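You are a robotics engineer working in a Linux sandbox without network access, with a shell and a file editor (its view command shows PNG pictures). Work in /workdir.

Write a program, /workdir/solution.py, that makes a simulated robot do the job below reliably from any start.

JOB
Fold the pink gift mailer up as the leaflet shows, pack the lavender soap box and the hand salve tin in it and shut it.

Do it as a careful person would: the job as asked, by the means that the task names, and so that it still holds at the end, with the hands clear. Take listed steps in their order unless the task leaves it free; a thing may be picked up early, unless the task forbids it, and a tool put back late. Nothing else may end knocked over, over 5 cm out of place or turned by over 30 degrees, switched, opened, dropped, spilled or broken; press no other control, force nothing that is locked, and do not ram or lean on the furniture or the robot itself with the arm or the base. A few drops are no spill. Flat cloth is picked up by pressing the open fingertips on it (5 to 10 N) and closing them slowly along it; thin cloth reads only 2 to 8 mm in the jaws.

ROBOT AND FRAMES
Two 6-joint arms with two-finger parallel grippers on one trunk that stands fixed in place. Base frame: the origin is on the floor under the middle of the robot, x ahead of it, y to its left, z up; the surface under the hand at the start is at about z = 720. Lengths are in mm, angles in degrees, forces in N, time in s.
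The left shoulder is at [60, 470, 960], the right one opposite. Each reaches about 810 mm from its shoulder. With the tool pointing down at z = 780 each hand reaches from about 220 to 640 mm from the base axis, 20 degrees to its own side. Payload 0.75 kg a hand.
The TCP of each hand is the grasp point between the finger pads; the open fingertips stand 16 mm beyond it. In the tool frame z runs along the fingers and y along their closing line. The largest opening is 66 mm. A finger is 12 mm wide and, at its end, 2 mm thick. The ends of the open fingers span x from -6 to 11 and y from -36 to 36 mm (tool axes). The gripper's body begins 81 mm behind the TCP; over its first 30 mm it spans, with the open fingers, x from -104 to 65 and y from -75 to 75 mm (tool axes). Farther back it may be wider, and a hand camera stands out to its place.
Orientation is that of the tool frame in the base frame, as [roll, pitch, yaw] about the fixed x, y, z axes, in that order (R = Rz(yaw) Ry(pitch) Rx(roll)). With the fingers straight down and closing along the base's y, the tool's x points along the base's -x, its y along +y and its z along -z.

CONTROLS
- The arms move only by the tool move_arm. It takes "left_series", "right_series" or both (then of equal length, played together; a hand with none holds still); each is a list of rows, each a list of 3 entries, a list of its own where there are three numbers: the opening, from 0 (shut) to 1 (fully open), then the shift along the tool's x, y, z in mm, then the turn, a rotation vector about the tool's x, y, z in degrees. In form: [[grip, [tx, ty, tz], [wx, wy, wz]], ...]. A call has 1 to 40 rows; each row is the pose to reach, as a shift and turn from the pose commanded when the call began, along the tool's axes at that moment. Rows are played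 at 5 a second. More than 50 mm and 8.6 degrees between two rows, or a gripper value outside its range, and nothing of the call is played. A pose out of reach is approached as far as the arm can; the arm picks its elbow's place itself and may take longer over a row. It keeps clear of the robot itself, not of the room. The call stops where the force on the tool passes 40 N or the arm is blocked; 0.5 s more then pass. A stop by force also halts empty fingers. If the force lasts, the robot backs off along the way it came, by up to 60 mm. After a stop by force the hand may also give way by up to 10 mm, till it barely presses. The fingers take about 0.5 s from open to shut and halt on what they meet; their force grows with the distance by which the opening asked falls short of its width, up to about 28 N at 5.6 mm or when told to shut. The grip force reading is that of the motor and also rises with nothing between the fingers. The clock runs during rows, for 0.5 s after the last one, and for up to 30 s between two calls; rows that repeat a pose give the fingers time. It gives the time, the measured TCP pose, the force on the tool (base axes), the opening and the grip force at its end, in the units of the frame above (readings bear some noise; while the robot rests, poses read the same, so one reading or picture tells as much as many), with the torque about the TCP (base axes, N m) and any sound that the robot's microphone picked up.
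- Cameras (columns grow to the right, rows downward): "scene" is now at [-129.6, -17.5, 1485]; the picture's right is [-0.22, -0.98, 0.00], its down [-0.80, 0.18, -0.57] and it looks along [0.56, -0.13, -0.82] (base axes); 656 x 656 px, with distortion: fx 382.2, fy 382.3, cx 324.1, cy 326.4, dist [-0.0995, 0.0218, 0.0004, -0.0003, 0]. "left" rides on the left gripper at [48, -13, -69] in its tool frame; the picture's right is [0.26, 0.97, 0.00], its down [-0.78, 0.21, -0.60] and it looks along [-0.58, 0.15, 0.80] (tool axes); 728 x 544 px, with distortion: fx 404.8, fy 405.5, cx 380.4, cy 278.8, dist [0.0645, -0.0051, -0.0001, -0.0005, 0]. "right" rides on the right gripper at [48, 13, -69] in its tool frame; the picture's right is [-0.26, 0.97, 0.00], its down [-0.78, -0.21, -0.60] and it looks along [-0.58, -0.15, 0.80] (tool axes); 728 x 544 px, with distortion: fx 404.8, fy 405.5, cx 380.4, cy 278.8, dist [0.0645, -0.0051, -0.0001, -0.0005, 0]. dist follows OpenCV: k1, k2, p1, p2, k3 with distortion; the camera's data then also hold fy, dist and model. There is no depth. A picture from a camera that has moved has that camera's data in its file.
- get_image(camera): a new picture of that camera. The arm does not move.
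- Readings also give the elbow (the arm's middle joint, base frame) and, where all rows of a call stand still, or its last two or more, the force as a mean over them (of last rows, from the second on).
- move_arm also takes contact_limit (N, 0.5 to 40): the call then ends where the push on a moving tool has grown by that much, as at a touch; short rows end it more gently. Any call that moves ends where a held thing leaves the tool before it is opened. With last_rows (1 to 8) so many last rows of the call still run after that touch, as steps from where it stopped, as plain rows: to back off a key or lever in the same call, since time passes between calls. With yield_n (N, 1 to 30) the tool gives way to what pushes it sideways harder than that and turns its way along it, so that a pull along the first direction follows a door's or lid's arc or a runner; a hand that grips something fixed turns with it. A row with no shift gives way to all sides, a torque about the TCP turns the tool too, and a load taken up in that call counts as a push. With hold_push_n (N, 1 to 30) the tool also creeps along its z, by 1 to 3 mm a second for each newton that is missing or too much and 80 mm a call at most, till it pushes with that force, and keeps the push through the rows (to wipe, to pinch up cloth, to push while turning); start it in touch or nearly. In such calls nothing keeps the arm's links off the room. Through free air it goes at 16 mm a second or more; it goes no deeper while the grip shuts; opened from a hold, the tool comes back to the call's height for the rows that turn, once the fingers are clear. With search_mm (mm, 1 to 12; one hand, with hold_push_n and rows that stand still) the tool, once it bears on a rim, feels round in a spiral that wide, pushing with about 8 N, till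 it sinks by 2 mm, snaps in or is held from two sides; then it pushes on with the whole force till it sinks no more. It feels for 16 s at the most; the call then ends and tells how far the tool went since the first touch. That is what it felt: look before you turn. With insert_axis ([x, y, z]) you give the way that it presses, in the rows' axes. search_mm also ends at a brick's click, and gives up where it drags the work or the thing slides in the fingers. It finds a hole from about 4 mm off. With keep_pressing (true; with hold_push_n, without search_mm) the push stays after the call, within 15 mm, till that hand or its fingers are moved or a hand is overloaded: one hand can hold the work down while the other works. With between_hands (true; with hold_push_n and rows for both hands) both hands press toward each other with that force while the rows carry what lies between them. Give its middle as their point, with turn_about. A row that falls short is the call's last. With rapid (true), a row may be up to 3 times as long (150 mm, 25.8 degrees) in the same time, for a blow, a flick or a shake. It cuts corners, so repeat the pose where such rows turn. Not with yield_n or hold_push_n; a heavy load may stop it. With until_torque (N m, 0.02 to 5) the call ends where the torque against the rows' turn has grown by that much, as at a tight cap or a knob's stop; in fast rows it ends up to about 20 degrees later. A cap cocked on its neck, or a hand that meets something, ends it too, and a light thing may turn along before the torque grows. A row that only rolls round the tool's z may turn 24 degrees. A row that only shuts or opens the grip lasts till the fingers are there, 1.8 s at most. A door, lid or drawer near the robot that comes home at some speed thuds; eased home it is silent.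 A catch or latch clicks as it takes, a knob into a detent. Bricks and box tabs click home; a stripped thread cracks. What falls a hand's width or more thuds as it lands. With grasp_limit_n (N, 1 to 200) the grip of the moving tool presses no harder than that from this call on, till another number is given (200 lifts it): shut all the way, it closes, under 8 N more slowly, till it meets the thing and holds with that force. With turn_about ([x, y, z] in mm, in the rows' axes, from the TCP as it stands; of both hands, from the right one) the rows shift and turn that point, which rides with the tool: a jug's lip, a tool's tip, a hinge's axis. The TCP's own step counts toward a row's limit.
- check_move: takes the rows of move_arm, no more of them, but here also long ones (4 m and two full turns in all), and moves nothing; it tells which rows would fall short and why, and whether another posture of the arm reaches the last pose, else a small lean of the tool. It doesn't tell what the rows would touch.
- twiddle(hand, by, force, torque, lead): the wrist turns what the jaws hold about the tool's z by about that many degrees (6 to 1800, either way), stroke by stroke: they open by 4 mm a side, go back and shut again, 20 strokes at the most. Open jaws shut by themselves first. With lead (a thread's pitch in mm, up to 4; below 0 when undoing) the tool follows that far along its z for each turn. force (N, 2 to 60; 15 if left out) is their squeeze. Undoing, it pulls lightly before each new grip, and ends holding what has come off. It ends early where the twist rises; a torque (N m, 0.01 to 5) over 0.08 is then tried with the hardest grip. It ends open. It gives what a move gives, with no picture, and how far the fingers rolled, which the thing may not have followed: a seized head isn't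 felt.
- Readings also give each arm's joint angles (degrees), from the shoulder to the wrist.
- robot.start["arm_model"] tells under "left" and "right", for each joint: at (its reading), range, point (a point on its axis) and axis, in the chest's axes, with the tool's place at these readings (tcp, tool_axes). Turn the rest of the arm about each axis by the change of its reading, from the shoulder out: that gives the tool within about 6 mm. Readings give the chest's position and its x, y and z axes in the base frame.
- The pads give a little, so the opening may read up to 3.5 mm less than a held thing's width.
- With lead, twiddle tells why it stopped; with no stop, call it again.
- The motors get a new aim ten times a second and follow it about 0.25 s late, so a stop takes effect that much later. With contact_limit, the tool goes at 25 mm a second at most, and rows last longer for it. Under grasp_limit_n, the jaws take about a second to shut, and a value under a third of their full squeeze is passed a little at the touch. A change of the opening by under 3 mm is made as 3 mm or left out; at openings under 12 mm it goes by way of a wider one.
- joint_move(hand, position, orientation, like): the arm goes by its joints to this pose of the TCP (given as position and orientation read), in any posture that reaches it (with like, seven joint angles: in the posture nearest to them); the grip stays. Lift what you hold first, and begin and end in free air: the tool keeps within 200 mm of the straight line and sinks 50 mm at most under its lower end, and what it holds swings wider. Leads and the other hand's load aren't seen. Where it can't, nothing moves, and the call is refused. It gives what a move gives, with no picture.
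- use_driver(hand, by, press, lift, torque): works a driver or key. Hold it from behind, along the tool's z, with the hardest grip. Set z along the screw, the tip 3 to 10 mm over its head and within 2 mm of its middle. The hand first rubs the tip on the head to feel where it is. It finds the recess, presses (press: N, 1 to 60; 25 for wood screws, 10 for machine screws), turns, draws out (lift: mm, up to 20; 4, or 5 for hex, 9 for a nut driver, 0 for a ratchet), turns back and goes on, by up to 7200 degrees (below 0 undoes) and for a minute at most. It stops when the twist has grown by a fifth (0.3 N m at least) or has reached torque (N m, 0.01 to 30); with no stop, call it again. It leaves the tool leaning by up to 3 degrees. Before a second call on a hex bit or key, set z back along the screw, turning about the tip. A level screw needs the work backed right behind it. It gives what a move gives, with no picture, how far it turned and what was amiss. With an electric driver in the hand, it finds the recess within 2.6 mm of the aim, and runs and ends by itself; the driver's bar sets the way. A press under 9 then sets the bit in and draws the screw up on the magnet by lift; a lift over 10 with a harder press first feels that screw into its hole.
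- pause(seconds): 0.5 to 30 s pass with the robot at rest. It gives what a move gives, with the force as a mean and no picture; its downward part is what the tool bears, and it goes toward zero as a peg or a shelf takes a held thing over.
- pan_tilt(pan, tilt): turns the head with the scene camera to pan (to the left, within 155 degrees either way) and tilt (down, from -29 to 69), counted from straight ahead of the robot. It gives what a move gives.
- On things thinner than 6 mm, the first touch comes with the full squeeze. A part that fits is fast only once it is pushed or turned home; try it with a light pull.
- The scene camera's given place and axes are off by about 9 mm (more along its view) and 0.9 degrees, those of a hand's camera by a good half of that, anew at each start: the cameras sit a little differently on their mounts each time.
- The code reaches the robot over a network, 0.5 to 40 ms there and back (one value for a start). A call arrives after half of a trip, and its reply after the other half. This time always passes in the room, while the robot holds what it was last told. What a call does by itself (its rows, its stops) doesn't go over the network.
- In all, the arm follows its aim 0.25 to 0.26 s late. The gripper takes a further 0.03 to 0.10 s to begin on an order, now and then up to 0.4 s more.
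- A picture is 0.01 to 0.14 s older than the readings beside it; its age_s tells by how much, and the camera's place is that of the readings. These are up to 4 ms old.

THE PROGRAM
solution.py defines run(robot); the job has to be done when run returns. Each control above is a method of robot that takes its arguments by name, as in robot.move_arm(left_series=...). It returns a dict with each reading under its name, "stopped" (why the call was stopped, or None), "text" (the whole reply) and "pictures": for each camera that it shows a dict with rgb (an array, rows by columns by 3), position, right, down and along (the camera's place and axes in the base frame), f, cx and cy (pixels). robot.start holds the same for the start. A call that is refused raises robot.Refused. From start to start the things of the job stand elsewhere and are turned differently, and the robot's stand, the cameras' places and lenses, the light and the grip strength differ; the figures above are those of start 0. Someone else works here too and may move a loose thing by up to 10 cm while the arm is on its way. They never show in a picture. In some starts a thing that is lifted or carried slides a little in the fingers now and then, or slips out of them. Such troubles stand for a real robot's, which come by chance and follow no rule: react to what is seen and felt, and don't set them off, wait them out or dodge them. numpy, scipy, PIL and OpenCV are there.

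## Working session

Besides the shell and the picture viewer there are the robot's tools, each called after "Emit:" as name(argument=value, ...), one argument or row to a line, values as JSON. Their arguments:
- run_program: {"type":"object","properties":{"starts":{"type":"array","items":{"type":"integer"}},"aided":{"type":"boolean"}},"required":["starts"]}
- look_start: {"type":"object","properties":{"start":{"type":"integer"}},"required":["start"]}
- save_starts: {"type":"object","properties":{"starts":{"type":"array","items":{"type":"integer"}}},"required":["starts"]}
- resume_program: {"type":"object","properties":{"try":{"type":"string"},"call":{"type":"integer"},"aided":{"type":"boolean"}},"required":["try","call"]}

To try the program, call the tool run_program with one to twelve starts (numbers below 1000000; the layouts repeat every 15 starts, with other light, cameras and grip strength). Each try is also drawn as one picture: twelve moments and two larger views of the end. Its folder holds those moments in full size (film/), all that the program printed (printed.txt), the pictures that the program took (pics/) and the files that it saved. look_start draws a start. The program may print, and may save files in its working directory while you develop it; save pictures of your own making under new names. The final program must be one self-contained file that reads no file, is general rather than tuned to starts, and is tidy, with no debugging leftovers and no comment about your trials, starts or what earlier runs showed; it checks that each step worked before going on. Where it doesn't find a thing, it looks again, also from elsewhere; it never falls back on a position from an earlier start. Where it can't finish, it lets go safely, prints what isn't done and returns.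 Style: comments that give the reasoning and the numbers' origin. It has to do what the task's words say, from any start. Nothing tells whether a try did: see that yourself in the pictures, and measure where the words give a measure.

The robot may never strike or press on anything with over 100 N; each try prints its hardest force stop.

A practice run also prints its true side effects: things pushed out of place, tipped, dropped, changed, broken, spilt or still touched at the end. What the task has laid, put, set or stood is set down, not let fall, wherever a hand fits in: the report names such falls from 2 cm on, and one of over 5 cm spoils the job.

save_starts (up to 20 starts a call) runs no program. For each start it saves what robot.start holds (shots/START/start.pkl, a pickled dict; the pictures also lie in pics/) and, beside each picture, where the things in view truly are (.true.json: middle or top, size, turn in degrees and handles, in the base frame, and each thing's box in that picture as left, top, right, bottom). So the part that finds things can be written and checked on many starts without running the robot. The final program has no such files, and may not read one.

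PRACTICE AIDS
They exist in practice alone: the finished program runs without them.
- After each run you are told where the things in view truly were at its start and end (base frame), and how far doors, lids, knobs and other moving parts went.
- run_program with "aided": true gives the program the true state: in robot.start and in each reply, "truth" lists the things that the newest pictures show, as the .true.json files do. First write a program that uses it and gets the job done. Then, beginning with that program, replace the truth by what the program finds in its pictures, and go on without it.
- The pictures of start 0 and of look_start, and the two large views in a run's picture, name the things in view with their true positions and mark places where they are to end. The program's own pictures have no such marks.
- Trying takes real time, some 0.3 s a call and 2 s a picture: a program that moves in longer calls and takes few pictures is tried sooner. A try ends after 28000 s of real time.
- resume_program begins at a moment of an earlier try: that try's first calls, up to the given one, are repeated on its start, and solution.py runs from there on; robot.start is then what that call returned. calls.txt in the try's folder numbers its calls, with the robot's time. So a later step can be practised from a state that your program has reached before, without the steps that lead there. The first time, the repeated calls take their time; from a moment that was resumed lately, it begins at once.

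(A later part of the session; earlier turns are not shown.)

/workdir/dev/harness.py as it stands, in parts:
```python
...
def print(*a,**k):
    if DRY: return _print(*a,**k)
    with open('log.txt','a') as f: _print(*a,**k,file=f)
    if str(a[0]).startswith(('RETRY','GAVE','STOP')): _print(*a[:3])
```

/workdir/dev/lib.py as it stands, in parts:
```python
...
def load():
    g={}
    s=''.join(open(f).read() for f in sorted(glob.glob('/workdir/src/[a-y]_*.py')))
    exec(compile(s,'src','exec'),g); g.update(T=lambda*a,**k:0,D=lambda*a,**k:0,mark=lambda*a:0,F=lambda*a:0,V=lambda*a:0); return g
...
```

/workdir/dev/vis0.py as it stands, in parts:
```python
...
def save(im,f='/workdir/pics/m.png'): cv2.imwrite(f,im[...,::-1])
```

View /workdir/dev/m_323b.png

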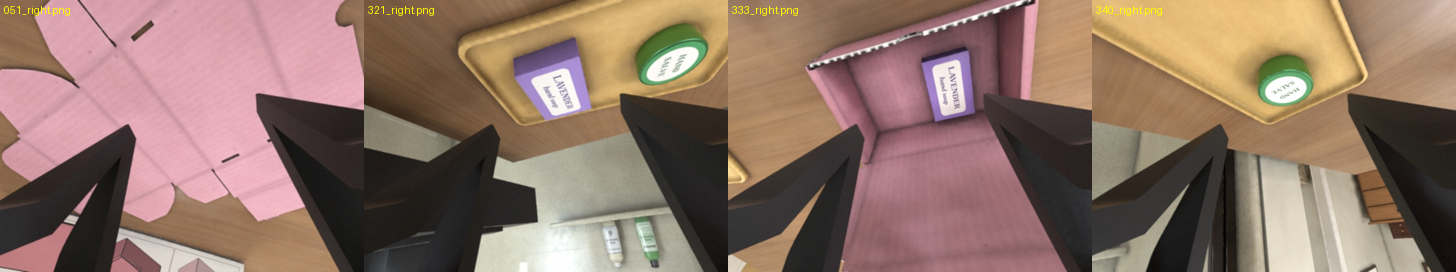

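```bash
cd /workdir && python3 - <<'EOF'
import json, numpy as np, cv2
from PIL import Image, ImageDraw
d='runs/141_start323/pics/'
im=Image.new('RGB',(1456,544))
for i,n in enumerate(['340_right','353_right']):
    t=Image.open(d+n+'.png').convert('RGB'); a=np.array(t)
    j=json.load(open(d+n+'.json'))
    hsv=cv2.cvtColor(a,cv2.COLOR_RGB2HSV); m=((hsv[...,0]>40)&(hsv[...,0]<85)&(hsv[...,1]>90)).astype(np.uint8)
    k,l,s,c=cv2.connectedComponentsWithStats(m); b=1+np.argmax(s[1:,4])
    u,v=s[b,0]+s[b,2]/2,s[b,1]+s[b,3]/2
    r=np.array(j['along'])+np.array(j['right'])*(u-j['cx'])/j['f']+np.array(j['down'])*(v-j['cy'])/j['f']
    p=np.array(j['position']); print(n,(p+r*(733-p[2])/r[2]).round())
    ImageDraw.Draw(t).text((4,4),n,fill=(255,255,0)); im.paste(t,(728*i,0))
im.save('dev/m_323c.png')
EOF
```

```text
340_right [ 399. -392.  733.]
353_right [ 300. -370.  733.]
```

View /workdir/dev/m_323c.png

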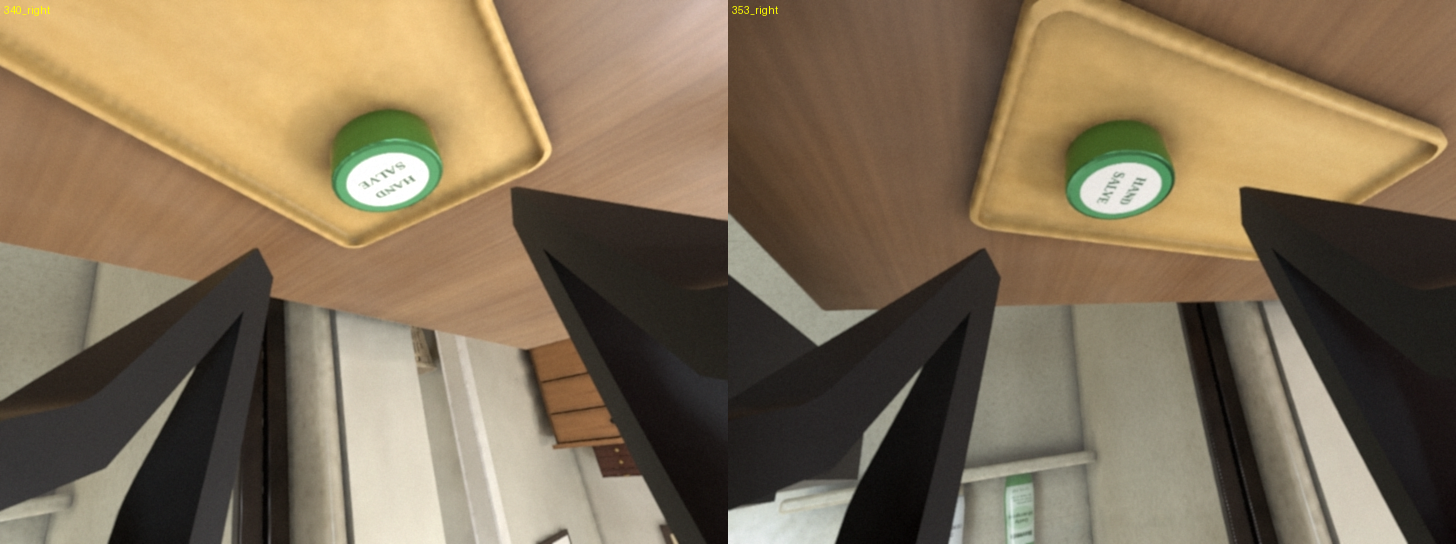

